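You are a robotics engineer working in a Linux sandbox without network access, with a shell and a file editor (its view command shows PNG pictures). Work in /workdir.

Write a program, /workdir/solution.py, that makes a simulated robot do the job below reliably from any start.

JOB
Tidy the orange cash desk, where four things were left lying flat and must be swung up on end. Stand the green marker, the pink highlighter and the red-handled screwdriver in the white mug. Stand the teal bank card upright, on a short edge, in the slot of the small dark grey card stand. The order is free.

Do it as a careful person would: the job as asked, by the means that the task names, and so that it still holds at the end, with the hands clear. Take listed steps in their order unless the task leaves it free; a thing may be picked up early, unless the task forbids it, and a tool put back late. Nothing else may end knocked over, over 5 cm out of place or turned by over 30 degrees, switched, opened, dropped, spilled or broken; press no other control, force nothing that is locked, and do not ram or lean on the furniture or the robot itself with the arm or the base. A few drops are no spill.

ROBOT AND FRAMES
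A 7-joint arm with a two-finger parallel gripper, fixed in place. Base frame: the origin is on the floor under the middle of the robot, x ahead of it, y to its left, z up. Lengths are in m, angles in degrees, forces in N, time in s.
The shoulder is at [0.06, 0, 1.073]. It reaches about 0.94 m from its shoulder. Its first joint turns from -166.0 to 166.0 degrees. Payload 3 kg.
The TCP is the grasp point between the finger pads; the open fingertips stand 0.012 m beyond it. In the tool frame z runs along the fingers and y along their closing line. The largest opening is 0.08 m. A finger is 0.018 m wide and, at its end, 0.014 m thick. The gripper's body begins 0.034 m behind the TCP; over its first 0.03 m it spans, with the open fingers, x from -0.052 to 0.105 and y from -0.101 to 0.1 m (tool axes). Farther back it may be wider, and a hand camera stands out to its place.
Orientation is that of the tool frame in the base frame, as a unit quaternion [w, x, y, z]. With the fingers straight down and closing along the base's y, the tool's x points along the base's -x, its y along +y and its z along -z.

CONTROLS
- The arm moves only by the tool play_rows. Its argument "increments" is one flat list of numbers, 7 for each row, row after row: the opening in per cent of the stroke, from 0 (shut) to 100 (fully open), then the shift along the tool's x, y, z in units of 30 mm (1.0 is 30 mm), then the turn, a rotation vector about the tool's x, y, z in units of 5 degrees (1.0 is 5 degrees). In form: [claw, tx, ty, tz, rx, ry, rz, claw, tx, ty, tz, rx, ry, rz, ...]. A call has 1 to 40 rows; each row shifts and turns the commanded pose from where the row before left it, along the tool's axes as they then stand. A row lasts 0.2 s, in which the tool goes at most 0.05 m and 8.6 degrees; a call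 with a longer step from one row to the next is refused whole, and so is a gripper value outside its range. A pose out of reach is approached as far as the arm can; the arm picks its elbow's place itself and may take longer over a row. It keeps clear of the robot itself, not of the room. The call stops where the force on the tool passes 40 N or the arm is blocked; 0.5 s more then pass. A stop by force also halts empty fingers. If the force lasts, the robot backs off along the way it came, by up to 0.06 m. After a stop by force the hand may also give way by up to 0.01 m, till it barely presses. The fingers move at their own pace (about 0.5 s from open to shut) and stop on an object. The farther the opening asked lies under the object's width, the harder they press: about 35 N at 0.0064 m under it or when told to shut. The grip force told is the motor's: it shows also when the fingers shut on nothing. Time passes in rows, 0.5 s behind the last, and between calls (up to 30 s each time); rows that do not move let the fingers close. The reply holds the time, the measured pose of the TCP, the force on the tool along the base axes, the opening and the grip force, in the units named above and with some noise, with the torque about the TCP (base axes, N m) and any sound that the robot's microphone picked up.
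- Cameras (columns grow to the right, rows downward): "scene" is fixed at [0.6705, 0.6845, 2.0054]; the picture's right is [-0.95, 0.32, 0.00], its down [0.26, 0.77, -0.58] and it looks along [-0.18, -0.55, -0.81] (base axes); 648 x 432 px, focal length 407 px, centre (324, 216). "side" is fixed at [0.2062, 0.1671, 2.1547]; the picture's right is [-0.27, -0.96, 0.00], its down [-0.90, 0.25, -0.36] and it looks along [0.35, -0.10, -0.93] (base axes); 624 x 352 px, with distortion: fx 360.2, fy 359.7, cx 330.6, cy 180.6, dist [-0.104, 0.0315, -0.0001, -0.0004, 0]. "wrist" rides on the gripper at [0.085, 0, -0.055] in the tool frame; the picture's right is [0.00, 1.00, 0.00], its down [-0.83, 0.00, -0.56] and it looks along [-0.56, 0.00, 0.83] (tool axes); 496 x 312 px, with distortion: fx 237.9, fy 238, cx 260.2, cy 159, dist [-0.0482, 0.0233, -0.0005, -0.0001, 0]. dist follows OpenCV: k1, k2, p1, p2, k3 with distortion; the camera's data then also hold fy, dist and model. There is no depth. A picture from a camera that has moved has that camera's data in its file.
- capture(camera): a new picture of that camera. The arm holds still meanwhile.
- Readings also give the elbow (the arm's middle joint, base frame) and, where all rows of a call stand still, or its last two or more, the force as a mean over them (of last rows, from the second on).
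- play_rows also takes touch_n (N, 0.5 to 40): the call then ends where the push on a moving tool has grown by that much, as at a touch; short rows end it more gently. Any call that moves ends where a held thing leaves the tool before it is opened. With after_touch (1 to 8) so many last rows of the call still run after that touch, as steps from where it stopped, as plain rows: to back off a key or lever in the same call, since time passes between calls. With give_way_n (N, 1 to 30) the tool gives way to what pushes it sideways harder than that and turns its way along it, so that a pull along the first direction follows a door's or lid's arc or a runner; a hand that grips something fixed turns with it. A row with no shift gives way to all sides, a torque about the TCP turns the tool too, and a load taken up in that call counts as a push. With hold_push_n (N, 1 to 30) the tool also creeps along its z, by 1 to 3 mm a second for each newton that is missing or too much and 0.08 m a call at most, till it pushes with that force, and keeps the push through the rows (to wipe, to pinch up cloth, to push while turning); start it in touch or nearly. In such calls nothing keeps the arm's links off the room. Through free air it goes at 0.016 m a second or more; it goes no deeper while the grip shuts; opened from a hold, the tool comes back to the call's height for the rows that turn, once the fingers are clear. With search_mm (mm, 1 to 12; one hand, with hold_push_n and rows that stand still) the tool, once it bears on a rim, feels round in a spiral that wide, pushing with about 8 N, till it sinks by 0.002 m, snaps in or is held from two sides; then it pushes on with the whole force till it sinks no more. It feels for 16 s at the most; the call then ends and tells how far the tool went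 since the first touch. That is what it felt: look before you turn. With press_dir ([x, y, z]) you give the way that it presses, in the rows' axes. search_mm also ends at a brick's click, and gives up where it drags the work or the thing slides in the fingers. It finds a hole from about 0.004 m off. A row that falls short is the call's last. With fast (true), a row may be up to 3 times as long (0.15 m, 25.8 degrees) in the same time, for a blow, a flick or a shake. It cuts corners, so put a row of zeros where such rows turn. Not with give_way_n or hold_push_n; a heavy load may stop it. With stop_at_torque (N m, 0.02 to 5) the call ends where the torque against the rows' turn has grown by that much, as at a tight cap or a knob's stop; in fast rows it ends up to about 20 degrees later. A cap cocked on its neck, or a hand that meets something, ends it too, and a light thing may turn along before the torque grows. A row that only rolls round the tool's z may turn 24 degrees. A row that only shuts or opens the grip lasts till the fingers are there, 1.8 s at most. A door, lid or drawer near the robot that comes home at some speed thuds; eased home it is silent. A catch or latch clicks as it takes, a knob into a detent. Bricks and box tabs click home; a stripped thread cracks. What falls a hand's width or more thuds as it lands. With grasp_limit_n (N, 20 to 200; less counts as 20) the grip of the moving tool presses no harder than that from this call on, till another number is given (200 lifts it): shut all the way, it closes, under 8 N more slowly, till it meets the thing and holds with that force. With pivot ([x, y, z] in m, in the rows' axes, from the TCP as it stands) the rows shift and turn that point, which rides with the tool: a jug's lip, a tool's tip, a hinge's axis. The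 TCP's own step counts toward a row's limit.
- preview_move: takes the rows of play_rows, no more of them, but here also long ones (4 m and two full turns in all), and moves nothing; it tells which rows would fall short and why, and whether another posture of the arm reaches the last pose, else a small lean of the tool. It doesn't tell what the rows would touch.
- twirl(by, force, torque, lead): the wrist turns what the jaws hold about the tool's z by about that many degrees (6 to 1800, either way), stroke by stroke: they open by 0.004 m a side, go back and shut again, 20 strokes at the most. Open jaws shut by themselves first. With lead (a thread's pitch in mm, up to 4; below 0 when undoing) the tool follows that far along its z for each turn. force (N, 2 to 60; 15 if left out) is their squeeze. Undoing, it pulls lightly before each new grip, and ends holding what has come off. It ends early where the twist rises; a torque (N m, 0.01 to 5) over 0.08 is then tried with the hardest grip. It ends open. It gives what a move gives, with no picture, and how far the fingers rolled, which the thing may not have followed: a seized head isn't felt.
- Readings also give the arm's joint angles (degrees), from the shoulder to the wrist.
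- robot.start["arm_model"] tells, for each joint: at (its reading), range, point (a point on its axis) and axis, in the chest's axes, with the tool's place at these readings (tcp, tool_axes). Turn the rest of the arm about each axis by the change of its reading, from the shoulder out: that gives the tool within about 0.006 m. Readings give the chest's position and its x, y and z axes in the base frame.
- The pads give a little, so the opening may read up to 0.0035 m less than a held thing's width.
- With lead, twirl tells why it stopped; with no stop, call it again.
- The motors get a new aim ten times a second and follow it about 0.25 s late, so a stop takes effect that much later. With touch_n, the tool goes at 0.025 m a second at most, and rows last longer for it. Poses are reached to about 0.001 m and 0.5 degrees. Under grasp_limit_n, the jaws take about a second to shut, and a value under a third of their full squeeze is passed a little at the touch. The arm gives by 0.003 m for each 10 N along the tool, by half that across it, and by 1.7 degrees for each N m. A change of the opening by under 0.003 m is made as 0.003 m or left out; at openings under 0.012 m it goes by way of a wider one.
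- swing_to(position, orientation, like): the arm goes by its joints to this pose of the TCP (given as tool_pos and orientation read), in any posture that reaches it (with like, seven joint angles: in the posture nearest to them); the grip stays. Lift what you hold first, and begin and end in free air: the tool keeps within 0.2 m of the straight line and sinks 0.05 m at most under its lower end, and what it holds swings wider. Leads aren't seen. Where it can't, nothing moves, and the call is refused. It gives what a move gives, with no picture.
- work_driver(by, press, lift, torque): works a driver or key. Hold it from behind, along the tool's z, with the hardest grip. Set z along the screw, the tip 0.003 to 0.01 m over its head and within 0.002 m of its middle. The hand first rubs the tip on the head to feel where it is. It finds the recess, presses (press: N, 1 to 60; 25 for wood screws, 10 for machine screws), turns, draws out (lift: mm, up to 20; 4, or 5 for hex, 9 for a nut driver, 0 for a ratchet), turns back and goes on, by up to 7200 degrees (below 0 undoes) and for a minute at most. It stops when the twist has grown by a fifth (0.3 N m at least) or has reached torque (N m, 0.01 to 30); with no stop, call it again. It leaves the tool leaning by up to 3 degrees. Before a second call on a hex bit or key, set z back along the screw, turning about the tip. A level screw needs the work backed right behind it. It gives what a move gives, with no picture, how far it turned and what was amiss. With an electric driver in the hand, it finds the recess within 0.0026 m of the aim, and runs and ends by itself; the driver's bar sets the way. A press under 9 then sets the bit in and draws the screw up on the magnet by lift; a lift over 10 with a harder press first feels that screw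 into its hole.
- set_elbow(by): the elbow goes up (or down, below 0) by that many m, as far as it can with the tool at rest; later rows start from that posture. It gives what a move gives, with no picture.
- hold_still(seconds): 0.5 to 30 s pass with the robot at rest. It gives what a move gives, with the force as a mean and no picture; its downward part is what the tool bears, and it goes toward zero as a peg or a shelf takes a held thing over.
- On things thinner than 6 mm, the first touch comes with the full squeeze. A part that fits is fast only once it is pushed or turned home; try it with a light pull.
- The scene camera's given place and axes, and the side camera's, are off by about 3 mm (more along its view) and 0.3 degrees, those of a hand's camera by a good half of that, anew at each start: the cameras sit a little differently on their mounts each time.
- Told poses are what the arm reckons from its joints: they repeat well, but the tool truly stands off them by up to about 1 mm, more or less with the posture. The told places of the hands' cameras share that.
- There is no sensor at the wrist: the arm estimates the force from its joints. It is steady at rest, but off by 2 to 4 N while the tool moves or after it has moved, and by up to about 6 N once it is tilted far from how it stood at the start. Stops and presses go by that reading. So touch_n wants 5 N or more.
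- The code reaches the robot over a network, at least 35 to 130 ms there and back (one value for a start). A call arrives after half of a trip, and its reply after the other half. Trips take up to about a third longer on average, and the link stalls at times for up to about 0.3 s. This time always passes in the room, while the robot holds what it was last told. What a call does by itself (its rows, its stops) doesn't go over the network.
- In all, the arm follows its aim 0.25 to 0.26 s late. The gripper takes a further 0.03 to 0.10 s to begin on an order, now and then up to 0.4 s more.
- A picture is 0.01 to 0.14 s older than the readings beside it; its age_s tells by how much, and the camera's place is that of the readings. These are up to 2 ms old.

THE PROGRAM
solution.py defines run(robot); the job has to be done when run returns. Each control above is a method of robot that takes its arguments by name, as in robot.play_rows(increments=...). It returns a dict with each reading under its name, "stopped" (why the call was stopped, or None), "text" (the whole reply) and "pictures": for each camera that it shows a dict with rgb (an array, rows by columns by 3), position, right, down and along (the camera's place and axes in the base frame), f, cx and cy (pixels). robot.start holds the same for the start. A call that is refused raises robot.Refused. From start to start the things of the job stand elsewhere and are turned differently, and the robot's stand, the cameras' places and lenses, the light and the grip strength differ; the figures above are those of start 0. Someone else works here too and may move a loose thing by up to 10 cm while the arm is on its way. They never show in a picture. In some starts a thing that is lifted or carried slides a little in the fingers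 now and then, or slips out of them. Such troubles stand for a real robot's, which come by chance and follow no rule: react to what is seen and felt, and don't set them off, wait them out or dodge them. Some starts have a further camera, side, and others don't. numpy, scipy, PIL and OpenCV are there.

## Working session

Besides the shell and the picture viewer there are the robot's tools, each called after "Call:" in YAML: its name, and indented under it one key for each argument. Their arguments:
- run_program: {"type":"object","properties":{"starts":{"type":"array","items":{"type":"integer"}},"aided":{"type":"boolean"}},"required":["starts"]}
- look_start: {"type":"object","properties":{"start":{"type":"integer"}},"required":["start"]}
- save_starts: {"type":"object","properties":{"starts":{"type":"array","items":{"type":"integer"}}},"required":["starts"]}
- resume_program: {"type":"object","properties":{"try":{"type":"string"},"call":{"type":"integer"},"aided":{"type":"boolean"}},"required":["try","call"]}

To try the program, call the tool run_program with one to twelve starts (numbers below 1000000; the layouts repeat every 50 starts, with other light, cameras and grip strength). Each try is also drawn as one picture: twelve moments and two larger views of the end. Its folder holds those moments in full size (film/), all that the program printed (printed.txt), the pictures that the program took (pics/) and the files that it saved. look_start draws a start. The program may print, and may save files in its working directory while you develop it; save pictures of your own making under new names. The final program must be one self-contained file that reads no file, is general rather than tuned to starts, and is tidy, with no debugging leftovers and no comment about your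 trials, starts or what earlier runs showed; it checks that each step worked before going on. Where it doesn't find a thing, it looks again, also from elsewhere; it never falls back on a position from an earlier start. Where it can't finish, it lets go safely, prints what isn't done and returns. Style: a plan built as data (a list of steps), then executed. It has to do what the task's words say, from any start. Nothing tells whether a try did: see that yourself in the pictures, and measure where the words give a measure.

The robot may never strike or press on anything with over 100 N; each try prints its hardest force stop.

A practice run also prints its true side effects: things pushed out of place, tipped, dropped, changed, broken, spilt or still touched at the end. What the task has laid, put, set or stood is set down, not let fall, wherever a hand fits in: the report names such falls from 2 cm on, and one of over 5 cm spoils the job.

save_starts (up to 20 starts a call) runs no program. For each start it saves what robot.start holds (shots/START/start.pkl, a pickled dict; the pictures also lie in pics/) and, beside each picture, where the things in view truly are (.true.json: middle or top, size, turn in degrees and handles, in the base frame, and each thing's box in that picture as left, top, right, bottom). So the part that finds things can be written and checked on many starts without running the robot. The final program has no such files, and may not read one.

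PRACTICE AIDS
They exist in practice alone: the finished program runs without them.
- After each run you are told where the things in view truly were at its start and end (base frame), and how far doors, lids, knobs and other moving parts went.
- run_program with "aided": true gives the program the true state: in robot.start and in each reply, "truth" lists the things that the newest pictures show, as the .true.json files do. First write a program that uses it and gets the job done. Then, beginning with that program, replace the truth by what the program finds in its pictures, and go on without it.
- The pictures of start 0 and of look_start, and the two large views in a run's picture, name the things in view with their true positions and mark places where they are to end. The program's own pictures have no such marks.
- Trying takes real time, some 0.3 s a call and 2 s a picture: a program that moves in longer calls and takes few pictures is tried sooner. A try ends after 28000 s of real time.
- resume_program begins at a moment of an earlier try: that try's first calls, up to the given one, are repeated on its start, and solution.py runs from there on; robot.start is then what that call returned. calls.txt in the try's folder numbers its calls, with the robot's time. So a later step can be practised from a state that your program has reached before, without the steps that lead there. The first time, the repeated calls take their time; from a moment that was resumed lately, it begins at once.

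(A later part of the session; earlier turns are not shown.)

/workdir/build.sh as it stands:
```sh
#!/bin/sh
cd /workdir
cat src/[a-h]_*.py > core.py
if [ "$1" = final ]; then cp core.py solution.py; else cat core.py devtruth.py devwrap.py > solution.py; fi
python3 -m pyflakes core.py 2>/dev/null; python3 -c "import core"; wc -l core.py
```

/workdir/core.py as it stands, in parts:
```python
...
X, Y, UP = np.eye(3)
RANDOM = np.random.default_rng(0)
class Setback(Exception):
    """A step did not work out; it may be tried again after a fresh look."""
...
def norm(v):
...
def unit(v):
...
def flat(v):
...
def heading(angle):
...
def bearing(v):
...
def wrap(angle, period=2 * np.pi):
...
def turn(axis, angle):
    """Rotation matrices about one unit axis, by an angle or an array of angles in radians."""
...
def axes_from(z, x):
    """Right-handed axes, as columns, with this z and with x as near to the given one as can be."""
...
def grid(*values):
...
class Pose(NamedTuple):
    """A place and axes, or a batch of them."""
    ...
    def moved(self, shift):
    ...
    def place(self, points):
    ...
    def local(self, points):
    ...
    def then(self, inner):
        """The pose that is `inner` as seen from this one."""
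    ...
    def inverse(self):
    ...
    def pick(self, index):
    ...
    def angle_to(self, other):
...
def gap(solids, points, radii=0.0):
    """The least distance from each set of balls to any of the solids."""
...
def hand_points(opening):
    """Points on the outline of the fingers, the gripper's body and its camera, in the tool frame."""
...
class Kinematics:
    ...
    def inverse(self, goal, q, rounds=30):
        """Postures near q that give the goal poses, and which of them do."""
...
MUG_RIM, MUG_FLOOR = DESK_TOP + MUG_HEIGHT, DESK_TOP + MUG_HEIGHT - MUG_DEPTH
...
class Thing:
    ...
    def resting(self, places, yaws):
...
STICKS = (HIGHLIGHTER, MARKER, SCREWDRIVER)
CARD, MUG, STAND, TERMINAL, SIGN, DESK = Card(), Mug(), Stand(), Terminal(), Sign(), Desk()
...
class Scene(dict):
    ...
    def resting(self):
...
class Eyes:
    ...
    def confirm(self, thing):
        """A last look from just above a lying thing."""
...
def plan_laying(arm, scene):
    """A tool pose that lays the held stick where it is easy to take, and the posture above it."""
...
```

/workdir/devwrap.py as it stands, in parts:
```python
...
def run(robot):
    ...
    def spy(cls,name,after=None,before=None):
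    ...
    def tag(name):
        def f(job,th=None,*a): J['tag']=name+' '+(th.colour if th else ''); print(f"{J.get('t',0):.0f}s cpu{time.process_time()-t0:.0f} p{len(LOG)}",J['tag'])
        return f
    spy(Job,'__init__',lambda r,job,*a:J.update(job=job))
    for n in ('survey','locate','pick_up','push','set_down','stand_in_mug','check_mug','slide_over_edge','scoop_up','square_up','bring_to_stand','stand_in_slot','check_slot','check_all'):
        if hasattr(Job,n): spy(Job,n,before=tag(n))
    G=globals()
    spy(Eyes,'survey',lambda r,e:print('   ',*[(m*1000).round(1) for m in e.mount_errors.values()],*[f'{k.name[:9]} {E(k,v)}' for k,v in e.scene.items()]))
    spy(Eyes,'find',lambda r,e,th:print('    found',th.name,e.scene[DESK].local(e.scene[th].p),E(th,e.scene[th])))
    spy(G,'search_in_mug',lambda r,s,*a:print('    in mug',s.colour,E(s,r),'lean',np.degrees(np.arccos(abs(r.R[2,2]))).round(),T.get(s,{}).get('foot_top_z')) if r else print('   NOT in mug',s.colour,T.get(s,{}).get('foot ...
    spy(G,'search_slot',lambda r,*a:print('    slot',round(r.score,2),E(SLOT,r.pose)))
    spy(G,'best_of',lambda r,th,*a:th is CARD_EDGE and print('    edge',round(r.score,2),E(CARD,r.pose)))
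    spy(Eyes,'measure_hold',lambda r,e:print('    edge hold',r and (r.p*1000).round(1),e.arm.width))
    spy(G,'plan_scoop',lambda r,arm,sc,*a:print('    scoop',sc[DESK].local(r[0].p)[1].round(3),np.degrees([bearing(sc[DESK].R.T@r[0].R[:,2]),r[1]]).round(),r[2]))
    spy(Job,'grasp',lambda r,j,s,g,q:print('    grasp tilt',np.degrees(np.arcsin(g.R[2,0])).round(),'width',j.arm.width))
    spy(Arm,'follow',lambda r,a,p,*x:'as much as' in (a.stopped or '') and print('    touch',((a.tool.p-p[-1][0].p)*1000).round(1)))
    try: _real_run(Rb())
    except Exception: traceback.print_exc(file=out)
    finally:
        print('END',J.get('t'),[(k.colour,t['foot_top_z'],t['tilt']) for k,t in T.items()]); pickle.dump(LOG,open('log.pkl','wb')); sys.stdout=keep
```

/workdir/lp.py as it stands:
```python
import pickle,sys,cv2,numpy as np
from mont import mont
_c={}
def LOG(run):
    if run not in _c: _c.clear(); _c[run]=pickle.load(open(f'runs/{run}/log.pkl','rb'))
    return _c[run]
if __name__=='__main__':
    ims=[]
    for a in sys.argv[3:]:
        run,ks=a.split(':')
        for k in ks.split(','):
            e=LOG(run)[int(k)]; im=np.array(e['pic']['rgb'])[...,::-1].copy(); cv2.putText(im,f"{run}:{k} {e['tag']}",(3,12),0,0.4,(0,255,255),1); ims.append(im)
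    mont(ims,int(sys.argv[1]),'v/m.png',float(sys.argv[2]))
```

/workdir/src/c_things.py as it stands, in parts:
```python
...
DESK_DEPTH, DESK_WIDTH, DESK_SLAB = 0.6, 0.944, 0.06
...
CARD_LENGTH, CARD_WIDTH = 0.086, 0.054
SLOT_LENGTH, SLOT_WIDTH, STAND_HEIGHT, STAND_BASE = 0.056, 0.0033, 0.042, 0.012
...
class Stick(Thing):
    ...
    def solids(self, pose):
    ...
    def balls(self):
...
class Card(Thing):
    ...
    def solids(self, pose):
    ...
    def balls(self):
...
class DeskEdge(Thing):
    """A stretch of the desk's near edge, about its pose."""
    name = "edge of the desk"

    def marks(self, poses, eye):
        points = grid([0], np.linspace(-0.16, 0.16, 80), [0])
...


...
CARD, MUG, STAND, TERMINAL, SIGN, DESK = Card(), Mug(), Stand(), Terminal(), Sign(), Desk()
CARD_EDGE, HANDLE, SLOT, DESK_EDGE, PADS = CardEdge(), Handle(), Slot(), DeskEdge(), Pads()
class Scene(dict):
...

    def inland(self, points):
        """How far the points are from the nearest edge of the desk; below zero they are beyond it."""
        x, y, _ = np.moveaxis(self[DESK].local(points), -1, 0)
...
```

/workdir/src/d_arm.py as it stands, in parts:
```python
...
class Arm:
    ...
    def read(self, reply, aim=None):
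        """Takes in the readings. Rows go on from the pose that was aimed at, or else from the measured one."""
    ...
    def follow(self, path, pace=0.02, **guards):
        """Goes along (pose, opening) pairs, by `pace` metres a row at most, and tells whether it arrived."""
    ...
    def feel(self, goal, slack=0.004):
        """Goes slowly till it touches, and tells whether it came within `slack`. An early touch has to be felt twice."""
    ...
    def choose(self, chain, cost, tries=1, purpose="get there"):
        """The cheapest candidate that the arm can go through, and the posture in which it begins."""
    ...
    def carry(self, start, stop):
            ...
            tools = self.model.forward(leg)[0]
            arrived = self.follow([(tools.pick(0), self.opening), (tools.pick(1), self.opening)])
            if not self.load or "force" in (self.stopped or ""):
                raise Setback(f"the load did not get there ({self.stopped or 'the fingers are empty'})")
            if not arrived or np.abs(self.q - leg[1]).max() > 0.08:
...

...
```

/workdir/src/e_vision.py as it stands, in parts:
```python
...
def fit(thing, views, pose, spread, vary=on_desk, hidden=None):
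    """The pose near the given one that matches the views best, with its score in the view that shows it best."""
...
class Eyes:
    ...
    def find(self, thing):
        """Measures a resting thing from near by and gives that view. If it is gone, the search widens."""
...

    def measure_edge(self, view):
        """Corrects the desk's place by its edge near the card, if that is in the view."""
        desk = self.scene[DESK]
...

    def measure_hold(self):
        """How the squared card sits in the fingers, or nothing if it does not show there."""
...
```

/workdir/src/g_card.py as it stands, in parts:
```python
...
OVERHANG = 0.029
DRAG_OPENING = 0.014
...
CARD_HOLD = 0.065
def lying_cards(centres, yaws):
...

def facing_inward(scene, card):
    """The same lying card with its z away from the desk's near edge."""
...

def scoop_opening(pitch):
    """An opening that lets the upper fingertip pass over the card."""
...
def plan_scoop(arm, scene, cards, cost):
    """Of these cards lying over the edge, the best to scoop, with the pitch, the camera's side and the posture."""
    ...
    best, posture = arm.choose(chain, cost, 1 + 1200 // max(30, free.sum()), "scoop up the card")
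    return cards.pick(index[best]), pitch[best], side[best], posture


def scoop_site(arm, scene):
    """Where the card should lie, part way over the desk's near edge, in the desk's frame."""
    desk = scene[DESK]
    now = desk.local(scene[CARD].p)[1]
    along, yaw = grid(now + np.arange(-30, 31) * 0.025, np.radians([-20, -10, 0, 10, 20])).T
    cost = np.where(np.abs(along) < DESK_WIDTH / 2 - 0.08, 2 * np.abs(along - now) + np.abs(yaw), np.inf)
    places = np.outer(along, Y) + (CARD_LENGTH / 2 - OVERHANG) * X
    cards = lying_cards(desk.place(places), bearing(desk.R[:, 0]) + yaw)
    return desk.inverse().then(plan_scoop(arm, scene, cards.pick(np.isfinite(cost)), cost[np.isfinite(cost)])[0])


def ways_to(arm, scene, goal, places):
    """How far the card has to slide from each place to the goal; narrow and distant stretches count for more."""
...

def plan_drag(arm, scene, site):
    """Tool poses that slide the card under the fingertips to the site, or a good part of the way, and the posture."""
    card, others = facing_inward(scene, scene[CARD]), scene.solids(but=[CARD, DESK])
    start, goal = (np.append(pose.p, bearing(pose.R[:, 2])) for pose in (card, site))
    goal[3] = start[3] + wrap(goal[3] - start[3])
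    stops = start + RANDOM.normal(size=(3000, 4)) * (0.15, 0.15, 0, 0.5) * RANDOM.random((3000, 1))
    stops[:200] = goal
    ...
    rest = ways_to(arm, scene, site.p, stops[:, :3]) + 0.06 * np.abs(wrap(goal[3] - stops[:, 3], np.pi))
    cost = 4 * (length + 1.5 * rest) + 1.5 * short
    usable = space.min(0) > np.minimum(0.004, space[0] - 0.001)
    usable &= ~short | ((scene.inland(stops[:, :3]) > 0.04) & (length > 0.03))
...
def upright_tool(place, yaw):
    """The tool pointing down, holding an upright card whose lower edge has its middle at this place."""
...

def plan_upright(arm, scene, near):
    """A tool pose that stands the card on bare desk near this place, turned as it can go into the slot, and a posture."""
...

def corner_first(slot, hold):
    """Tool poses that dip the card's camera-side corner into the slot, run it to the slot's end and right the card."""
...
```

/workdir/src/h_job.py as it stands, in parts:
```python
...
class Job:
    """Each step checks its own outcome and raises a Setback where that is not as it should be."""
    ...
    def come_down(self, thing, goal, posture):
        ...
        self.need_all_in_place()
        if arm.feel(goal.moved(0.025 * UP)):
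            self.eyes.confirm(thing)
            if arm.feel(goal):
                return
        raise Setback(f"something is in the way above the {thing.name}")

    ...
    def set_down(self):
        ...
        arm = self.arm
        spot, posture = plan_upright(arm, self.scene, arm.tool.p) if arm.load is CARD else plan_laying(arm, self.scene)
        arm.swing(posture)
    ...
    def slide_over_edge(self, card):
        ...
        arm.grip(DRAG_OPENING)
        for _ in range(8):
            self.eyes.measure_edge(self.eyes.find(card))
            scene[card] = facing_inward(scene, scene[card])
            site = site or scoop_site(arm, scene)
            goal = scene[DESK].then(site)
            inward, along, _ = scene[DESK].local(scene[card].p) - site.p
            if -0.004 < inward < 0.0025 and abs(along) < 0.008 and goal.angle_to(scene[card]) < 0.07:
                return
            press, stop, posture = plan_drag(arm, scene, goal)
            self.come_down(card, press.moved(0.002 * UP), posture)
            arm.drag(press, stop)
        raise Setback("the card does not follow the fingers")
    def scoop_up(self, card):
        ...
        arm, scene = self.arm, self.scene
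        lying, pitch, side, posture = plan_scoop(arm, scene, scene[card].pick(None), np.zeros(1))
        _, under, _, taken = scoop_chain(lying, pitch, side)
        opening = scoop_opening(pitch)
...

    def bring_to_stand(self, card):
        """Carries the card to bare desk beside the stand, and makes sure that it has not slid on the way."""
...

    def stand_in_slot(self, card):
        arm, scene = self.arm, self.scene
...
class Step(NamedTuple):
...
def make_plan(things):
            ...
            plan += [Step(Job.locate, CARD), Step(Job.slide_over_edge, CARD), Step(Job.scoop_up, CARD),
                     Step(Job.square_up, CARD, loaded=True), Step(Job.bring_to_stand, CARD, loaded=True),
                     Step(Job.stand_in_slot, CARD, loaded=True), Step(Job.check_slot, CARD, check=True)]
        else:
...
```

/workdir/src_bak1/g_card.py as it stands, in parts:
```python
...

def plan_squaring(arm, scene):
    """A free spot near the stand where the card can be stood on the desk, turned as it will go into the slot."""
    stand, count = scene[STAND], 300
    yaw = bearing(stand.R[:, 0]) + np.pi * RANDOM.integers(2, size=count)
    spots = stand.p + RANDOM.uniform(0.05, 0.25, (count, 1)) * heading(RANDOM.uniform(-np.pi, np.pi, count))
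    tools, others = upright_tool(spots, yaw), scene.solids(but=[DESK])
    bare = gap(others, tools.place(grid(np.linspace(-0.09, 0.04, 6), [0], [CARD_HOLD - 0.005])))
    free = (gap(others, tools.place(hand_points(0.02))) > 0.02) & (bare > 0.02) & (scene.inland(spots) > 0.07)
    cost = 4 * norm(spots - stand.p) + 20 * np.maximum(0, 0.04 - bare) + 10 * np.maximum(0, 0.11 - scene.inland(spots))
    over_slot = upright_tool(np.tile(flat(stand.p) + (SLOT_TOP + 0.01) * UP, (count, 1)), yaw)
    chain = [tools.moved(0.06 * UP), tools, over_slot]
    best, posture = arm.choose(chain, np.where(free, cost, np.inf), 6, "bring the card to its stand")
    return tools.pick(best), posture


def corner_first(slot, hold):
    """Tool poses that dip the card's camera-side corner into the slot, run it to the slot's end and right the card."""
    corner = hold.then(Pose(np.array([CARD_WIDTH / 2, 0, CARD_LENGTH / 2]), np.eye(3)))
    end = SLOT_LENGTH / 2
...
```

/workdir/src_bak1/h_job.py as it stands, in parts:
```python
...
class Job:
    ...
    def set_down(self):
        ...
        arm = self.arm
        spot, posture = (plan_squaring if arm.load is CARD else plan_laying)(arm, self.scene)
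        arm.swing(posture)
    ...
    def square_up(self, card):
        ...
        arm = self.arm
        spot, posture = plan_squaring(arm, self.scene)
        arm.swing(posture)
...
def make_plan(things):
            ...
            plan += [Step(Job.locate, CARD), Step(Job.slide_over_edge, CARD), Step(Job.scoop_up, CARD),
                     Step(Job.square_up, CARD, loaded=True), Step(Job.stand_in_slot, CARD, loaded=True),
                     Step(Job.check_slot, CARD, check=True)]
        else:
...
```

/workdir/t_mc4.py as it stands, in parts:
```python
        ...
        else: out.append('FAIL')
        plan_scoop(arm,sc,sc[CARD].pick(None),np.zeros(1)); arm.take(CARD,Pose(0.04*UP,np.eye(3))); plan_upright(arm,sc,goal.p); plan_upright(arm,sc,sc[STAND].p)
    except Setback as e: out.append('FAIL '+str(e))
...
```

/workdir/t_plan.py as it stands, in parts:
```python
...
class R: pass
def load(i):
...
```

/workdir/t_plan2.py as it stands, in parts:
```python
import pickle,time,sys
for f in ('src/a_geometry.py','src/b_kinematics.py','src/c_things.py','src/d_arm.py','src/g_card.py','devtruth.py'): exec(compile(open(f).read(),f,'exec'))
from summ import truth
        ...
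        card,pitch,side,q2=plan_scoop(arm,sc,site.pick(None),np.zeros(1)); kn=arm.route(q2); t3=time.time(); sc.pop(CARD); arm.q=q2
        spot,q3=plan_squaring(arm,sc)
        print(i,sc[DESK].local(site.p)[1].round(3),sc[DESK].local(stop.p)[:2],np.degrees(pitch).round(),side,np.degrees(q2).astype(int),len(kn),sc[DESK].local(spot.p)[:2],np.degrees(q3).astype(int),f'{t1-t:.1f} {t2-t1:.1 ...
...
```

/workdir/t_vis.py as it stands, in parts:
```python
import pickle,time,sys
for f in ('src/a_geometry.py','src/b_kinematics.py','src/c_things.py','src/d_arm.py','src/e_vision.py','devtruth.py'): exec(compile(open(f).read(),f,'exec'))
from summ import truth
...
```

```bash
cd /workdir && python3 - <<'EOF'
p='src/d_arm.py'; s=open(p).read()
s=s.replace('''            arrived = self.follow([(tools.pick(0), self.opening), (tools.pick(1), self.opening)])
''','''            arrived = self.follow([(tools.pick(0), self.opening), (tools.pick(1), self.opening)])
            self.haven = self.aim
''')
open(p,'w').write(s)

p='src/g_card.py'; s=open(p).read()
a=s.index('def plan_upright('); b=s.index('def corner_first(')
s=s[:a]+'''def plan_squaring(arm, scene):
    """A tool pose that stands the card on bare desk near the stand, turned as it will go in, and the posture."""
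    stand, count = scene[STAND], 300
    yaw = bearing(stand.R[:, 0]) + np.pi * RANDOM.integers(2, size=count)
    spots = stand.p + RANDOM.uniform(0.05, 0.25, (count, 1)) * heading(RANDOM.uniform(-np.pi, np.pi, count))
    tools, others = upright_tool(spots, yaw), scene.solids(but=[DESK])
    seated = upright_tool(np.tile(stand.p + STAND_BASE * UP, (count, 1)), yaw)
    bare = gap(others, tools.place(grid(np.linspace(-0.09, 0.04, 6), [0], [CARD_HOLD - 0.005])))
    room, room_at_slot = (gap(others, poses.place(hand_points(0.03))) for poses in (tools, seated))
    free = (room > 0.02) & (bare > 0.02) & (scene.inland(spots) > 0.07)
    cost = (4 * norm(spots - stand.p) + 20 * np.maximum(0, 0.04 - bare)
            + 10 * np.maximum(0, 0.11 - scene.inland(spots)) + 300 * np.maximum(0, 0.015 - room_at_slot))
    chain = [tools.moved(0.06 * UP), tools, seated.moved(0.06 * UP), seated]
    best, posture = arm.choose(chain, np.where(free, cost, np.inf), 6, "bring the card to its stand")
    return tools.pick(best), posture


'''+s[b:]
open(p,'w').write(s)

p='src/h_job.py'; s=open(p).read()
a=s.index('    def bring_to_stand('); b=s.index('    def stand_in_slot(')
s=s[:a]+s[b:]
s=s.replace("plan_upright(arm, self.scene, arm.tool.p) if arm.load is CARD else plan_laying(arm, self.scene)","(plan_squaring if arm.load is CARD else plan_laying)(arm, self.scene)")
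s=s.replace("plan_upright(arm, self.scene, arm.tool.p)","plan_squaring(arm, self.scene)")
s=s.replace('''Step(Job.square_up, CARD, loaded=True), Step(Job.bring_to_stand, CARD, loaded=True),
                     Step(Job.stand_in_slot, CARD, loaded=True), Step(Job.check_slot, CARD, check=True)]''','''Step(Job.square_up, CARD, loaded=True), Step(Job.stand_in_slot, CARD, loaded=True),
                     Step(Job.check_slot, CARD, check=True)]''')
s=s.replace('''        if arm.feel(goal.moved(0.025 * UP)):
            self.eyes.confirm(thing)
            if arm.feel(goal):
                return
''','''        if thing is CARD and self.scene.propped(thing):
            arm.feel(goal)
            if norm(arm.tool.p - goal.p) < 0.03:
                return
        elif arm.feel(goal.moved(0.025 * UP)):
            self.eyes.confirm(thing)
            if arm.feel(goal):
                return
''')
open(p,'w').write(s)

p='src/c_things.py'; s=open(p).read()
s=s.replace('''    def inland(self, points):''','''    def propped(self, thing):
        """Whether the thing lies so close to another that it may rest on it."""
        centres, radius = thing.balls()
        return gap(self.solids(but=[thing, DESK]), self[thing].place(centres), radius) < 0.004

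    def inland(self, points):''')
open(p,'w').write(s)
p='t_mc4.py'; s=open(p).read()
s=s.replace("plan_upright(arm,sc,goal.p); plan_upright(arm,sc,sc[STAND].p)","plan_squaring(arm,sc)")
open(p,'w').write(s)
EOF
./build.sh; grep -n "" runs/025_start21/calls.txt | awk -F'[: ]+' '1' | sed -n '1,3p'; grep -nE " 45[5-9]\.| 46[01]\." runs/025_start21/calls.txt | head; grep -nE " 8(49|5[01])\." runs/025_start30/calls.txt | head -5; python3 lp.py 3 1 025_start21:97,101 025_start30:169
```

```text
1705 core.py
1:1 0.8 s play_rows
2:2 0.9 s capture
3:3 1.1 s capture
273:273 456.6 s play_rows
274:274 458.8 s play_rows
275:275 458.9 s capture
276:276 459.0 s capture
277:277 460.7 s swing_to
278:278 460.8 s capture
499:499 850.0 s play_rows
500:500 850.0 s capture
501:501 850.1 s capture
```

View /workdir/v/m.png

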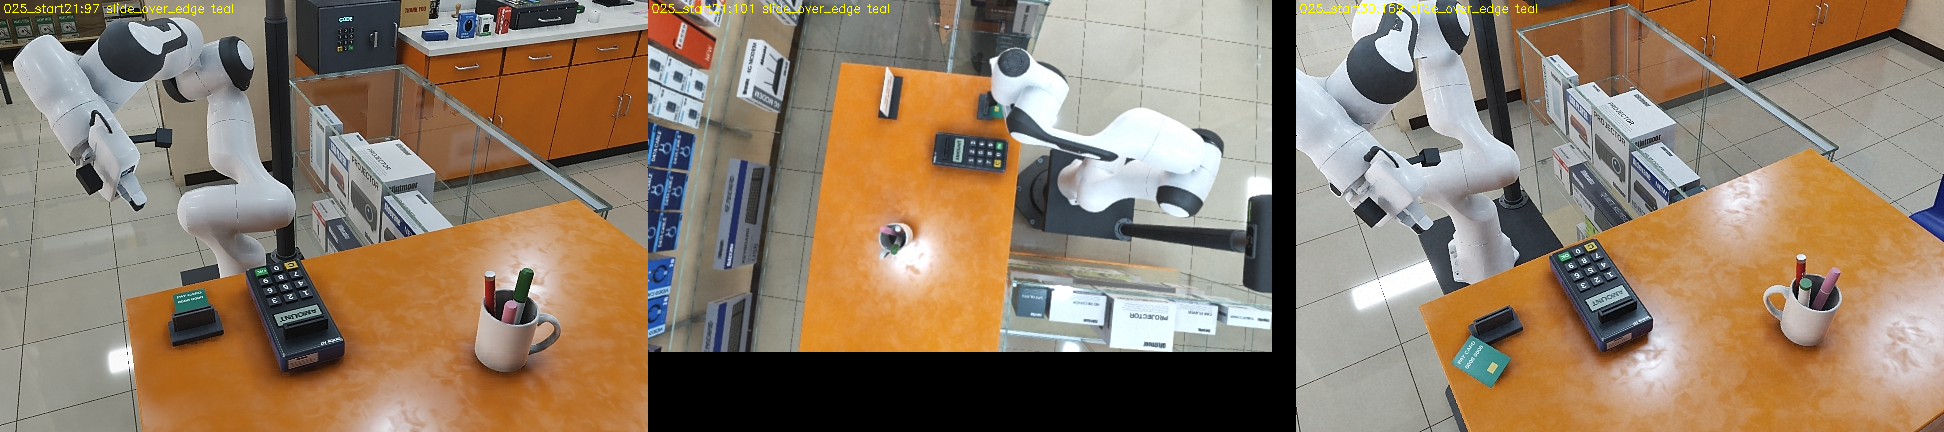

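```bash
cd /workdir && sed -i 's/(scene.inland(stops\[:, :3\]) > 0.04) \& (length > 0.03)/(scene.inland(stops[:, :3]) > 0.02) \& (length > 0.03)/' src/g_card.py && ./build.sh && cat > t_mc5.py <<'EOF'
from t_plan import *
rng=np.random.default_rng(int(sys.argv[1]))
for n in range(int(sys.argv[2])):
    i=rng.integers(40); arm,sc=load(i)
    if len(sc)<9: continue
    for o in STICKS:
        out=heading(rng.uniform(-3,3)); ax=unit(0.2*out+UP)
        sc[o]=Pose(flat(sc[MUG].p)+0.008*out+MUG_FLOOR*UP+o.length/2*ax,axes_from(ax,X)); sc.standing.add(o)
    x=(0.062,0.18,0.23)[n%3]
    sc[CARD]=pose=CARD.resting(sc[DESK].place(np.array([x,-0.372,0])+rng.normal(size=3)*(0.005,0.015,0))[0],bearing(sc[DESK].R[:,0])+rng.normal()*0.2)
    t0=time.process_time(); out=[]; head=f'{i} r{norm(flat(pose.p-arm.model.shoulder)):.2f} '+str(sc[DESK].local(pose.p)[:2])
    try:
        site=None; arm.opening=DRAG_OPENING
        for _ in range(12):
            sc[CARD]=facing_inward(sc,sc[CARD]); site=site or scoop_site(arm,sc); goal=sc[DESK].then(site)
            if norm(goal.p-sc[CARD].p)<0.002: break
            a,b,q=plan_drag(arm,sc,goal); sc[CARD]=b.then(a.inverse().then(sc[CARD])); out.append('%.0f,%.0f'%tuple(100*sc[DESK].local(sc[CARD].p)[:2]))
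        else: out.append('FAIL')
    except Setback as e: out.append('FAIL '+str(e))
    print(head,*out,'%.0fs'%(time.process_time()-t0),flush=True)
EOF
(timeout 500 python3 t_mc5.py 1 15 > v/mc4a.txt 2>&1 & timeout 500 python3 t_mc5.py 2 15 > v/mc4b.txt 2>&1; wait; cat v/mc4a.txt v/mc4b.txt)
```

```text
1705 core.py
18 r0.35 [ 0.067 -0.365] 3,-30 5,-33 2,-35 3,-31 4,-34 3,-31 3,-35 2,-32 3,-39 2,-34 4,-33 2,-32 FAIL 16s
20 r0.52 [ 0.183 -0.383] 22,-38 30,-30 37,-18 1,7 14s
4 r0.51 [ 0.229 -0.372] 28,-33 32,-31 35,-11 1,8 10s
18 r0.35 [ 0.061 -0.378] 3,-34 2,-31 3,-35 3,-37 2,-32 3,-37 3,-33 4,-35 3,-32 4,-36 2,-32 3,-37 FAIL 10s
11 r0.48 [ 0.183 -0.362] 24,-36 28,-35 35,-22 32,-18 1,4 15s
4 r0.51 [ 0.227 -0.373] 31,-35 34,-23 34,-15 1,8 13s
26 r0.34 [ 0.066 -0.367] 3,-32 4,-36 4,-32 2,-35 4,-39 2,-35 4,-33 3,-37 3,-34 4,-31 2,-33 3,-38 FAIL 13s
20 r0.52 [ 0.185 -0.372] 25,-38 37,-22 34,-11 1,8 15s
36 r0.56 [ 0.231 -0.379] 27,-36 36,-21 33,-12 1,5 16s
0 r0.42 [ 0.061 -0.384] 2,-32 4,-34 2,-31 3,-35 3,-32 2,-35 2,-31 3,-33 4,-37 2,-32 4,-35 3,-31 FAIL 15s
19 r0.50 [ 0.178 -0.36 ] 32,-26 39,-16 1,4 13s
26 r0.50 [ 0.227 -0.372] 27,-36 29,-35 34,-23 34,-17 1,0 17s
29 r0.39 [ 0.067 -0.406] 5,-37 2,-35 4,-31 3,-35 2,-32 2,-35 4,-31 2,-33 3,-31 5,-33 2,-31 3,-34 FAIL 16s
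7 r0.48 [ 0.184 -0.374] 42,-17 1,10 11s
38 r0.56 [ 0.229 -0.382] 31,-32 35,-13 1,4 12s
33 r0.45 [ 0.071 -0.355] 3,-35 3,-32 4,-35 2,-31 3,-34 2,-31 2,-34 2,-31 3,-34 4,-31 2,-35 3,-31 FAIL 17s
10 r0.51 [ 0.178 -0.377] 23,-38 28,-37 34,-31 36,-21 34,-13 1,5 18s
8 r0.50 [ 0.226 -0.359] 26,-37 31,-34 34,-20 1,9 9s
25 r0.43 [ 0.072 -0.397] 5,-35 3,-33 2,-37 2,-33 3,-39 3,-36 3,-30 2,-34 2,-31 2,-35 3,-31 3,-35 FAIL 11s
38 r0.51 [ 0.181 -0.368] 30,-33 33,-30 35,-16 1,8 15s
8 r0.52 [ 0.239 -0.383] 28,-39 30,-36 35,-22 35,-15 1,4 16s
25 r0.41 [ 0.068 -0.356] 2,-33 3,-36 3,-33 3,-37 5,-33 3,-30 4,-33 3,-31 3,-34 2,-31 2,-34 4,-30 FAIL 14s
13 r0.52 [ 0.192 -0.368] 27,-34 30,-34 33,-23 32,-6 1,8 15s
39 r0.56 [ 0.229 -0.362] 30,-36 31,-31 37,-18 1,6 13s
6 r0.44 [ 0.07  -0.372] 4,-32 2,-34 3,-37 3,-33 2,-37 3,-34 3,-37 3,-31 5,-33 3,-30 3,-34 2,-30 FAIL 15s
7 r0.48 [ 0.182 -0.366] 24,-35 28,-36 32,-33 34,-26 37,-21 31,-7 1,6 23s
20 r0.56 [ 0.229 -0.386] 31,-34 32,-29 34,-22 34,-18 1,9 15s
14 r0.36 [ 0.058 -0.375] 2,-35 4,-31 4,-34 3,-31 3,-35 2,-31 4,-34 3,-31 3,-34 3,-31 3,-35 4,-30 FAIL 13s
17 r0.50 [ 0.172 -0.376] 31,-37 35,-16 32,-15 36,-14 31,-14 28,-13 32,-13 30,-11 34,-12 30,-12 32,-10 32,-14 FAIL 41s
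11 r0.54 [ 0.239 -0.388] 30,-35 37,-20 35,-11 1,4 15s
```

```bash
cd /workdir && python3 - <<'EOF'
p='src/c_things.py'; s=open(p).read()
s=s.replace('''    def inland(self, points):''','''    def edges(self):
        """Poses along the desk's near edge and its two ends, with x into the desk."""
        near = grid([0], np.arange(0.08, DESK_WIDTH - 0.08, 0.025) - DESK_WIDTH / 2, [0])
        ends = grid(np.arange(0.06, DESK_DEPTH - 0.08, 0.04), (-DESK_WIDTH / 2, DESK_WIDTH / 2), [0])
        yaws = np.append(np.zeros(len(near)), -np.pi / 2 * np.sign(ends[:, 1]))
        return self[DESK].then(Pose(np.vstack([near, ends]), turn(UP, yaws)))

    def inland(self, points):''')
open(p,'w').write(s)

p='src/g_card.py'; s=open(p).read()
a=s.index('def facing_inward('); b=s.index('def scoop_opening(')
s=s[:a]+'''def overhanging(edges, skew):
    """Cards that lie part way over these places of the edge, with their z inward."""
    inward = edges.R[..., 0]
    return lying_cards(edges.p + (CARD_LENGTH / 2 - OVERHANG) * inward, bearing(inward) + skew)


def turn_to(card, sites):
    """The least turn that lines a lying card up with the sites."""
    return wrap(bearing(sites.R[..., 2]) - bearing(card.R[:, 2]), np.pi)


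'''+s[b:]
a=s.index('def scoop_site('); b=s.index('def ways_to('); c=s.index('def plan_drag(')
s=s[:a]+s[b:c]+'''def scoop_site(arm, scene):
    """Over which place of the edge the card should lie to be scooped, and how far askew."""
    card, edges = scene[CARD], scene.edges()
    ways = 0.5 * ways_to(arm, scene, card.p, edges.p) + norm(edges.p - card.p)
    place, skew = grid(np.arange(len(ways)), np.radians([-20, -10, 0, 10, 20])).T
    place = place.astype(int)
    sites = overhanging(edges.pick(place), skew)
    best = plan_scoop(arm, scene, sites, ways[place] + np.abs(skew) + 0.2 * np.abs(turn_to(card, sites)))[0]
    return place[best], skew[best]


'''+s[c:]
s=s.replace("    return cards.pick(index[best]), pitch[best], side[best], posture","    return index[best], pitch[best], side[best], posture")
s=s.replace('''    card, others = facing_inward(scene, scene[CARD]), scene.solids(but=[CARD, DESK])
    start, goal = (np.append(pose.p, bearing(pose.R[:, 2])) for pose in (card, site))
    goal[3] = start[3] + wrap(goal[3] - start[3])
''','''    card, others = scene[CARD], scene.solids(but=[CARD, DESK])
    start = np.append(card.p, bearing(card.R[:, 2]))
    goal = np.append(site.p, start[3] + turn_to(card, site))
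''')
s=s.replace('''    cost = 4 * (length + 1.5 * rest) + 1.5 * short
''','''    cost = 4 * length + 10 * rest + 1.5 * short
''')
open(p,'w').write(s)

p='src/e_vision.py'; s=open(p).read()
a=s.index('    def measure_edge('); b=s.index('    def measure_hold(')
s=s[:a]+'''    def measure_edge(self, view, edge):
        """Corrects the desk's place by this stretch of its edge, which has to be in view once the card is near it."""
        sighting = fit(DESK_EDGE, [view], edge, (0.004,), shifted)
        if sighting.score > DESK_EDGE.sure:
            self.scene[DESK] = self.scene[DESK].moved(sighting.pose.p - edge.p)
        elif norm(self.scene[CARD].p - edge.p) < 0.07:
            raise Setback("cannot see the desk's edge")

'''+s[b:]
s=s.replace("desk's near edge, about","desk's edge, about")
open(p,'w').write(s)
p='src/c_things.py'; s=open(p).read(); s=s.replace("desk's near edge, about","desk's edge, about"); open(p,'w').write(s)

p='src/h_job.py'; s=open(p).read()
a=s.index('        for _ in range(8):\n            self.eyes.measure_edge'); b=s.index('            press, stop, posture = plan_drag')
s=s[:a]+'''        for _ in range(8):
            view = self.eyes.find(card)
            place, skew = site = site or scoop_site(arm, scene)
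            self.eyes.measure_edge(view, scene.edges().pick(place))
            edge = scene.edges().pick(place)
            goal = overhanging(edge, skew)
            scene[card] = lying_cards(scene[card].p, bearing(goal.R[:, 2]) - turn_to(scene[card], goal))
            inward, along, _ = (scene[card].p - goal.p) @ edge.R
            if -0.004 < inward < 0.0025 and abs(along) < 0.008 and goal.angle_to(scene[card]) < 0.07:
                return
'''+s[b:]
s=s.replace('''        lying, pitch, side, posture = plan_scoop(arm, scene, scene[card].pick(None), np.zeros(1))
''','''        lying = scene[card]
        _, pitch, side, posture = plan_scoop(arm, scene, lying.pick(None), np.zeros(1))
''')
open(p,'w').write(s)

p='devwrap.py'; s=open(p).read()
s=s.replace("lambda r,arm,sc,*a:print('    scoop',sc[DESK].local(r[0].p)[1].round(3),np.degrees([bearing(sc[DESK].R.T@r[0].R[:,2]),r[1]]).round(),r[2])","lambda r,arm,sc,c,*a:print('    scoop',sc[DESK].local(c.p[r[0]])[:2].round(3),np.degrees([bearing(sc[DESK].R.T@c.R[r[0],:,2]),r[1]]).round(),r[2])")
open(p,'w').write(s)
for p in ('t_mc4.py','t_mc5.py'):
    s=open(p).read()
    s=s.replace("sc[CARD]=facing_inward(sc,sc[CARD]); site=site or scoop_site(arm,sc); goal=sc[DESK].then(site)","site=site or scoop_site(arm,sc); goal=overhanging(sc.edges().pick(site[0]),site[1]); sc[CARD]=lying_cards(sc[CARD].p,bearing(goal.R[:,2])-turn_to(sc[CARD],goal))")
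    if p=='t_mc5.py': s=s.replace("        else: out.append('FAIL')\n","        else: out.append('FAIL')\n        r=plan_scoop(arm,sc,sc[CARD].pick(None),np.zeros(1)); out.append('pitch %.0f skew %.0f'%(np.degrees(r[1]),np.degrees(site[1])))\n")
    open(p,'w').write(s)
EOF
./build.sh; (timeout 500 python3 t_mc5.py 1 15 > v/mc4a.txt 2>&1 & timeout 500 python3 t_mc5.py 2 15 > v/mc4b.txt 2>&1; wait; cat v/mc4a.txt v/mc4b.txt)
```

```text
1718 core.py
18 r0.35 [ 0.067 -0.365] 3,-33 3,-37 3,-31 2,-34 3,-31 3,-35 2,-31 3,-34 3,-30 4,-33 3,-30 5,-32 FAIL FAIL found no way to scoop up the card 16s
20 r0.52 [ 0.183 -0.383] 22,-46 pitch 42 skew 0 7s
4 r0.51 [ 0.229 -0.372] 22,-46 pitch 42 skew -10 6s
18 r0.35 [ 0.061 -0.378] 3,-34 3,-30 2,-34 3,-31 2,-33 2,-30 4,-33 2,-30 4,-33 2,-30 4,-32 2,-36 FAIL FAIL found no way to scoop up the card 16s
11 r0.48 [ 0.183 -0.362] 18,-46 pitch 42 skew 0 8s
4 r0.51 [ 0.227 -0.373] 22,-46 pitch 42 skew 0 6s
26 r0.34 [ 0.066 -0.367] 6,-46 pitch 42 skew 10 7s
20 r0.52 [ 0.185 -0.372] 18,-46 pitch 42 skew 0 8s
36 r0.56 [ 0.231 -0.379] 34,-26 35,-17 1,21 pitch 42 skew 0 13s
0 r0.42 [ 0.061 -0.384] 3,-32 2,-36 3,-30 3,-34 4,-31 3,-34 2,-31 4,-34 3,-31 4,-35 3,-31 3,-35 FAIL FAIL found no way to scoop up the card 16s
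19 r0.50 [ 0.178 -0.36 ] 32,-28 33,-16 1,6 pitch 24 skew 0 13s
26 r0.50 [ 0.227 -0.372] 18,-46 pitch 42 skew 0 5s
29 r0.39 [ 0.067 -0.406] 6,-46 pitch 42 skew 0 5s
7 r0.48 [ 0.184 -0.374] 18,-46 pitch 42 skew 0 7s
38 r0.56 [ 0.229 -0.382] 26,-46 pitch 42 skew 0 4s
33 r0.45 [ 0.071 -0.355] 6,-46 pitch 42 skew 0 7s
10 r0.51 [ 0.178 -0.377] 18,-46 pitch 42 skew 0 7s
8 r0.50 [ 0.226 -0.359] 26,-46 pitch 42 skew 0 6s
25 r0.43 [ 0.072 -0.397] 6,-46 pitch 42 skew 0 6s
38 r0.51 [ 0.181 -0.368] 18,-46 pitch 42 skew 0 7s
8 r0.52 [ 0.239 -0.383] 22,-46 pitch 42 skew 0 6s
25 r0.41 [ 0.068 -0.356] 6,-46 pitch 42 skew 10 7s
13 r0.52 [ 0.192 -0.368] 29,-36 34,-17 1,8 pitch 24 skew 0 12s
39 r0.56 [ 0.229 -0.362] 22,-46 pitch 42 skew 0 6s
6 r0.44 [ 0.07  -0.372] 6,-46 pitch 42 skew 0 7s
7 r0.48 [ 0.182 -0.366] 22,-46 pitch 42 skew 0 8s
20 r0.56 [ 0.229 -0.386] 22,-46 pitch 42 skew -10 6s
14 r0.36 [ 0.058 -0.375] 3,-30 3,-33 2,-36 3,-33 3,-31 3,-35 2,-32 6,-31 3,-31 2,-35 4,-35 3,-32 FAIL FAIL found no way to scoop up the card 16s
17 r0.50 [ 0.172 -0.376] 22,-46 pitch 42 skew -10 7s
11 r0.54 [ 0.239 -0.388] 26,-46 pitch 42 skew 0 6s
```

```bash
cd /workdir && python3 - <<'EOF'
p='src/g_card.py'; s=open(p).read()
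s=s.replace("ways = 0.5 * ways_to(arm, scene, card.p, edges.p) + norm(edges.p - card.p)","ways = 2 * norm(edges.p - card.p) + ways_to(arm, scene, card.p, edges.p) ** 2")
s=s.replace("    place, skew = grid(np.arange(len(ways))","    place, skew = grid(np.arange(len(ways))")
open(p,'w').write(s)
EOF
./build.sh; (timeout 500 python3 t_mc5.py 1 15 > v/mc4a.txt 2>&1 & timeout 500 python3 t_mc5.py 2 15 > v/mc4b.txt 2>&1; wait; cat v/mc4a.txt v/mc4b.txt | grep -v "\] [0-9]*,-46 pitch")
```

```text
1718 core.py
13 r0.52 [ 0.192 -0.368] 19,-44 18,-46 pitch 42 skew -10 6s
```

Call:
resume_program:
  try: "025_start21"
  call: 277
  aided: true

```text
start 21: the program ran to its end; ended at 462 s after 2 calls; force stops 0; side effects: none; picture: runs/026_start21/film.png
truly, at the start (base frame, m): marker pen middle [0.467, 0.213, 1.119], turned 79.0 degrees; mug middle [0.669, 0.283, 1.157], turned 61.0 degrees; highlighter middle [0.511, 0.369, 1.118], turned 92.0 degrees; cross screwdriver middle [0.559, 0.095, 1.117], turned -90.0 degrees; bank card middle [0.387, 0.335, 1.11], turned -90.0 degrees; payment card stand first well top [0.45, -0.155, 1.122], turned -90.0 degrees; card terminal clear key middle [0.397, 0.021, 1.153], slid to -0.0 (shut 0.0, open 0.003); card terminal zero key middle [0.397, -0.005, 1.153], slid to -0.0 (shut 0.0, open 0.003); card terminal enter key middle [0.397, -0.031, 1.153], slid to -0.0 (shut 0.0, open 0.003); card terminal seven key middle [0.423, 0.021, 1.153], slid to -0.0 (shut 0.0, open 0.003); card terminal eight key middle [0.423, -0.005, 1.153], slid to -0.0 (shut 0.0, open 0.003); card terminal nine key middle [0.423, -0.031, 1.153], slid to -0.0 (shut 0.0, open 0.003); card terminal four key middle [0.449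, 0.021, 1.153], slid to -0.0 (shut 0.0, open 0.003); card terminal five key middle [0.449, -0.005, 1.153], slid to -0.0 (shut 0.0, open 0.003); card terminal six key middle [0.449, -0.031, 1.153], slid to -0.0 (shut 0.0, open 0.003); card terminal one key middle [0.475, 0.021, 1.153], slid to -0.0 (shut 0.0, open 0.003)
truly, at the end (base frame, m): marker pen middle [0.651, 0.286, 1.185], turned 124.0 degrees; mug middle [0.669, 0.283, 1.157], turned 61.0 degrees; highlighter middle [0.676, 0.252, 1.178], turned -42.0 degrees; cross screwdriver middle [0.646, 0.246, 1.188], turned 133.0 degrees; bank card middle [0.393, -0.151, 1.117], turned 89.0 degrees; payment card stand first well top [0.45, -0.155, 1.122], turned -90.0 degrees; payment card stand middle [0.45, -0.155, 1.131], turned -90.0 degrees; card terminal nine key middle [0.423, -0.031, 1.153], slid to -0.0 (shut 0.0, open 0.003); card terminal enter key middle [0.397, -0.031, 1.153], slid to -0.0 (shut 0.0, open 0.003); card terminal six key middle [0.449, -0.031, 1.153], slid to -0.0 (shut 0.0, open 0.003); card terminal three key middle [0.475, -0.031, 1.153], slid to -0.0 (shut 0.0, open 0.003); card terminal eight key middle [0.423, -0.005, 1.153], slid to -0.0 (shut 0.0, open 0.003); card terminal zero key middle [0.397, -0.005, 1.153], slid to -0.0 (shut 0.0, open 0.003); card terminal five key middle [0.449, -0.005, 1.153], slid to -0.0 (shut 0.0, open 0.003); card terminal two key middle [0.475, -0.005, 1.153], slid to -0.0 (shut 0.0, open 0.003); card terminal middle [0.48, -0.005, 1.141], turned -90.0 degrees
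truly, parts that move: card terminal clear key slides from 0 (shut) to 3 (open) mm: -0 at the start, -0 to -0 on the way, -0 at the end; card terminal zero key slides from 0 (shut) to 3 (open) mm: -0 at the start, -0 to -0 on the way, -0 at the end; card terminal enter key slides from 0 (shut) to 3 (open) mm: -0 at the start, -0 to -0 on the way, -0 at the end; card terminal seven key slides from 0 (shut) to 3 (open) mm: -0 at the start, -0 to -0 on the way, -0 at the end; card terminal eight key slides from 0 (shut) to 3 (open) mm: -0 at the start, -0 to -0 on the way, -0 at the end; card terminal nine key slides from 0 (shut) to 3 (open) mm: -0 at the start, -0 to -0 on the way, -0 at the end; card terminal four key slides from 0 (shut) to 3 (open) mm: -0 at the start, -0 to -0 on the way, -0 at the end; card terminal five key slides from 0 (shut) to 3 (open) mm: -0 at the start, -0 to -0 on the way, -0 at the end
```

Call:
resume_program:
  try: "025_start30"
  call: 503
  aided: true

```text
start 30: the program ran to its end; ended at 890 s after 20 calls; force stops 0; side effects: none; picture: runs/027_start30/film.png
truly, at the start (base frame, m): marker pen middle [0.684, 0.349, 1.119], turned 89.0 degrees; mug middle [0.795, 0.335, 1.157], turned -140.0 degrees; highlighter middle [0.717, 0.191, 1.118], turned -179.0 degrees; cross screwdriver middle [0.659, 0.145, 1.117], turned -90.0 degrees; bank card middle [0.487, 0.385, 1.11], turned -90.0 degrees; payment card stand first well top [0.55, -0.105, 1.122], turned -90.0 degrees; card terminal enter key middle [0.497, 0.019, 1.153], slid to -0.0 (shut 0.0, open 0.003); card terminal zero key middle [0.497, 0.045, 1.153], slid to -0.0 (shut 0.0, open 0.003); card terminal nine key middle [0.523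, 0.019, 1.153], slid to -0.0 (shut 0.0, open 0.003); card terminal eight key middle [0.523, 0.045, 1.153], slid to -0.0 (shut 0.0, open 0.003); card terminal clear key middle [0.497, 0.071, 1.153], slid to -0.0 (shut 0.0, open 0.003); card terminal six key middle [0.549, 0.019, 1.153], slid to -0.0 (shut 0.0, open 0.003); card terminal seven key middle [0.523, 0.071, 1.153], slid to -0.0 (shut 0.0, open 0.003); card terminal five key middle [0.549, 0.045, 1.153], slid to -0.0 (shut 0.0, open 0.003); card terminal three key middle [0.575, 0.019, 1.153], slid to -0.0 (shut 0.0, open 0.003); card terminal four key middle [0.549, 0.071, 1.153], slid to -0.0 (shut 0.0, open 0.003)
truly, at the end (base frame, m): marker pen middle [0.809, 0.325, 1.185], turned 87.0 degrees; mug middle [0.795, 0.335, 1.157], turned -140.0 degrees; highlighter middle [0.808, 0.369, 1.178], turned 91.0 degrees; cross screwdriver middle [0.785, 0.341, 1.187], turned 95.0 degrees; bank card middle [0.6, -0.149, 1.118], turned -62.0 degrees; payment card stand first well top [0.55, -0.105, 1.122], turned -90.0 degrees; card terminal one key middle [0.575, 0.104, 1.153], slid to -0.0 (shut 0.0, open 0.003); card terminal four key middle [0.549, 0.105, 1.153], slid to -0.0 (shut 0.0, open 0.003); card terminal seven key middle [0.523, 0.106, 1.153], slid to -0.0 (shut 0.0, open 0.003); card terminal two key middle [0.574, 0.078, 1.153], slid to -0.0 (shut 0.0, open 0.003); card terminal five key middle [0.548, 0.079, 1.153], slid to -0.0 (shut 0.0, open 0.003); card terminal clear key middle [0.497, 0.107, 1.153], slid to -0.0 (shut 0.0, open 0.003); card terminal middle [0.579, 0.078, 1.141], turned -92.0 degrees; card terminal eight key middle [0.522, 0.08, 1.153], slid to -0.0 (shut 0.0, open 0.003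); card terminal three key middle [0.573, 0.052, 1.153], slid to -0.0 (shut 0.0, open 0.003); card terminal zero key middle [0.496, 0.081, 1.153], slid to -0.0 (shut 0.0, open 0.003)
truly, parts that move: card terminal enter key slides from 0 (shut) to 3 (open) mm: -0 at the start, -0 to -0 on the way, -0 at the end; card terminal zero key slides from 0 (shut) to 3 (open) mm: -0 at the start, -0 to -0 on the way, -0 at the end; card terminal nine key slides from 0 (shut) to 3 (open) mm: -0 at the start, -0 to -0 on the way, -0 at the end; card terminal eight key slides from 0 (shut) to 3 (open) mm: -0 at the start, -0 to -0 on the way, -0 at the end; card terminal clear key slides from 0 (shut) to 3 (open) mm: -0 at the start, -0 to -0 on the way, -0 at the end; card terminal six key slides from 0 (shut) to 3 (open) mm: -0 at the start, -0 to -0 on the way, -0 at the end; card terminal seven key slides from 0 (shut) to 3 (open) mm: -0 at the start, -0 to -0 on the way, -0 at the end; card terminal five key slides from 0 (shut) to 3 (open) mm: -0 at the start, -0 to -0 on the way, -0 at the end
```

```bash
cd /workdir && for r in 026_start21 027_start30; do head -8 runs/$r/out.txt | cut -c1-200; echo ...; tail -12 runs/$r/out.txt | cut -c1-200; done; sed -n 499,506p runs/025_start30/calls.txt
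```

```text
0s cpu0 p0 survey 
Traceback (most recent call last):
  File "solution.py", line 1807, in run
    try: _real_run(Rb())
         ~~~~~~~~~^^^^^^
  File "solution.py", line 1712, in run
    execute(plan, job, (Setback, robot.Refused))
    ~~~~~~~^^^^^^^^^^^^^^^^^^^^^^^^^^^^^^^^^^^^^
...
    r=f(*a,**k)
  File "solution.py", line 1426, in survey
    self.eyes.calibrate()
    ~~~~~~~~~~~~~~~~~~~^^
  File "solution.py", line 983, in calibrate
    view = View(self.robot.capture(camera="wrist")["pictures"]["wrist"], [])
                ~~~~~~~~~~~~~~~~~~^^^^^^^^^^^^^^^^
  File "solution.py", line 1766, in call
    LOG.append(dict(tag=J.get('tag'),cam=c,pic=r['pictures'][c],truth=r.get('truth'),q=a.q,tool=tuple(a.tool),width=a.width,load=a.load and a.load.name,hold=a.load and tuple(a.hold),mount=J['job'].eye
                                                                                                                                                                                            ~~~~~~~~~~~~
KeyError: 'wrist'
END 461.9 [('green', [1.116, 1.253], 99), ('cool', [1.11, 1.205], 0), ('pink', [1.116, 1.24], 84), ('red', [1.116, 1.26], 9), ('teal', [1.11, 1.125], 99), ('dark', [1.11, 1.152], 0)]
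0s cpu0 p0 survey 
    [ 1.4  0.4 -2.6] orange de  card term  white mug err [-1  1  0] card stan err [0 0 0] sign  teal bank err [ 1  1 -8] pink high err [ 18  74 -60] green mar err [ 94  74 -66] red-handl err [ 75  82 
890s cpu29 p8 locate pink
Traceback (most recent call last):
  File "solution.py", line 1807, in run
    try: _real_run(Rb())
         ~~~~~~~~~^^^^^^
  File "solution.py", line 1712, in run
...
  File "solution.py", line 1784, in g
    r=f(*a,**k)
  File "solution.py", line 1433, in locate
    self.eyes.moved_things()
    ~~~~~~~~~~~~~~~~~~~~~~^^
  File "solution.py", line 1036, in moved_things
    here = fit(thing, views, known, (0.003, 0.003, 0.02))
  File "solution.py", line 858, in fit
    return Sighting(poses.pick(0), max(score[0] / max(seen[0], 0.25 if hidden else 0.6) for score, seen in matches))
                                   ~~~^^^^^^^^^^^^^^^^^^^^^^^^^^^^^^^^^^^^^^^^^^^^^^^^^^^^^^^^^^^^^^^^^^^^^^^^^^^^^
ValueError: max() iterable argument is empty
END 889.7 [('green', [1.116, 1.254], 97), ('cool', [1.11, 1.205], 0), ('pink', [1.116, 1.24], 92), ('red', [1.115, 1.258], 13), ('teal', [1.11, 1.126], 90), ('dark', [1.11, 1.152], 0)]
499 850.0 s play_rows
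500 850.0 s capture
501 850.1 s capture
502 852.3 s swing_to
503 852.4 s capture
504 854.3 s swing_to
505 855.8 s swing_to
506 855.9 s capture
```

```bash
cd /workdir && python3 - <<'EOF'
p='devwrap.py'; s=open(p).read()
s=s.replace("    spy(Eyes,'find',","    if robot.start['time_s']>250: spy(Eyes,'survey',lambda r,e:[e.scene.pop(k,None) for k in STICKS])\n    spy(Eyes,'find',",1)
open(p,'w').write(s)
EOF
./build.sh
```

```text
1718 core.py
```

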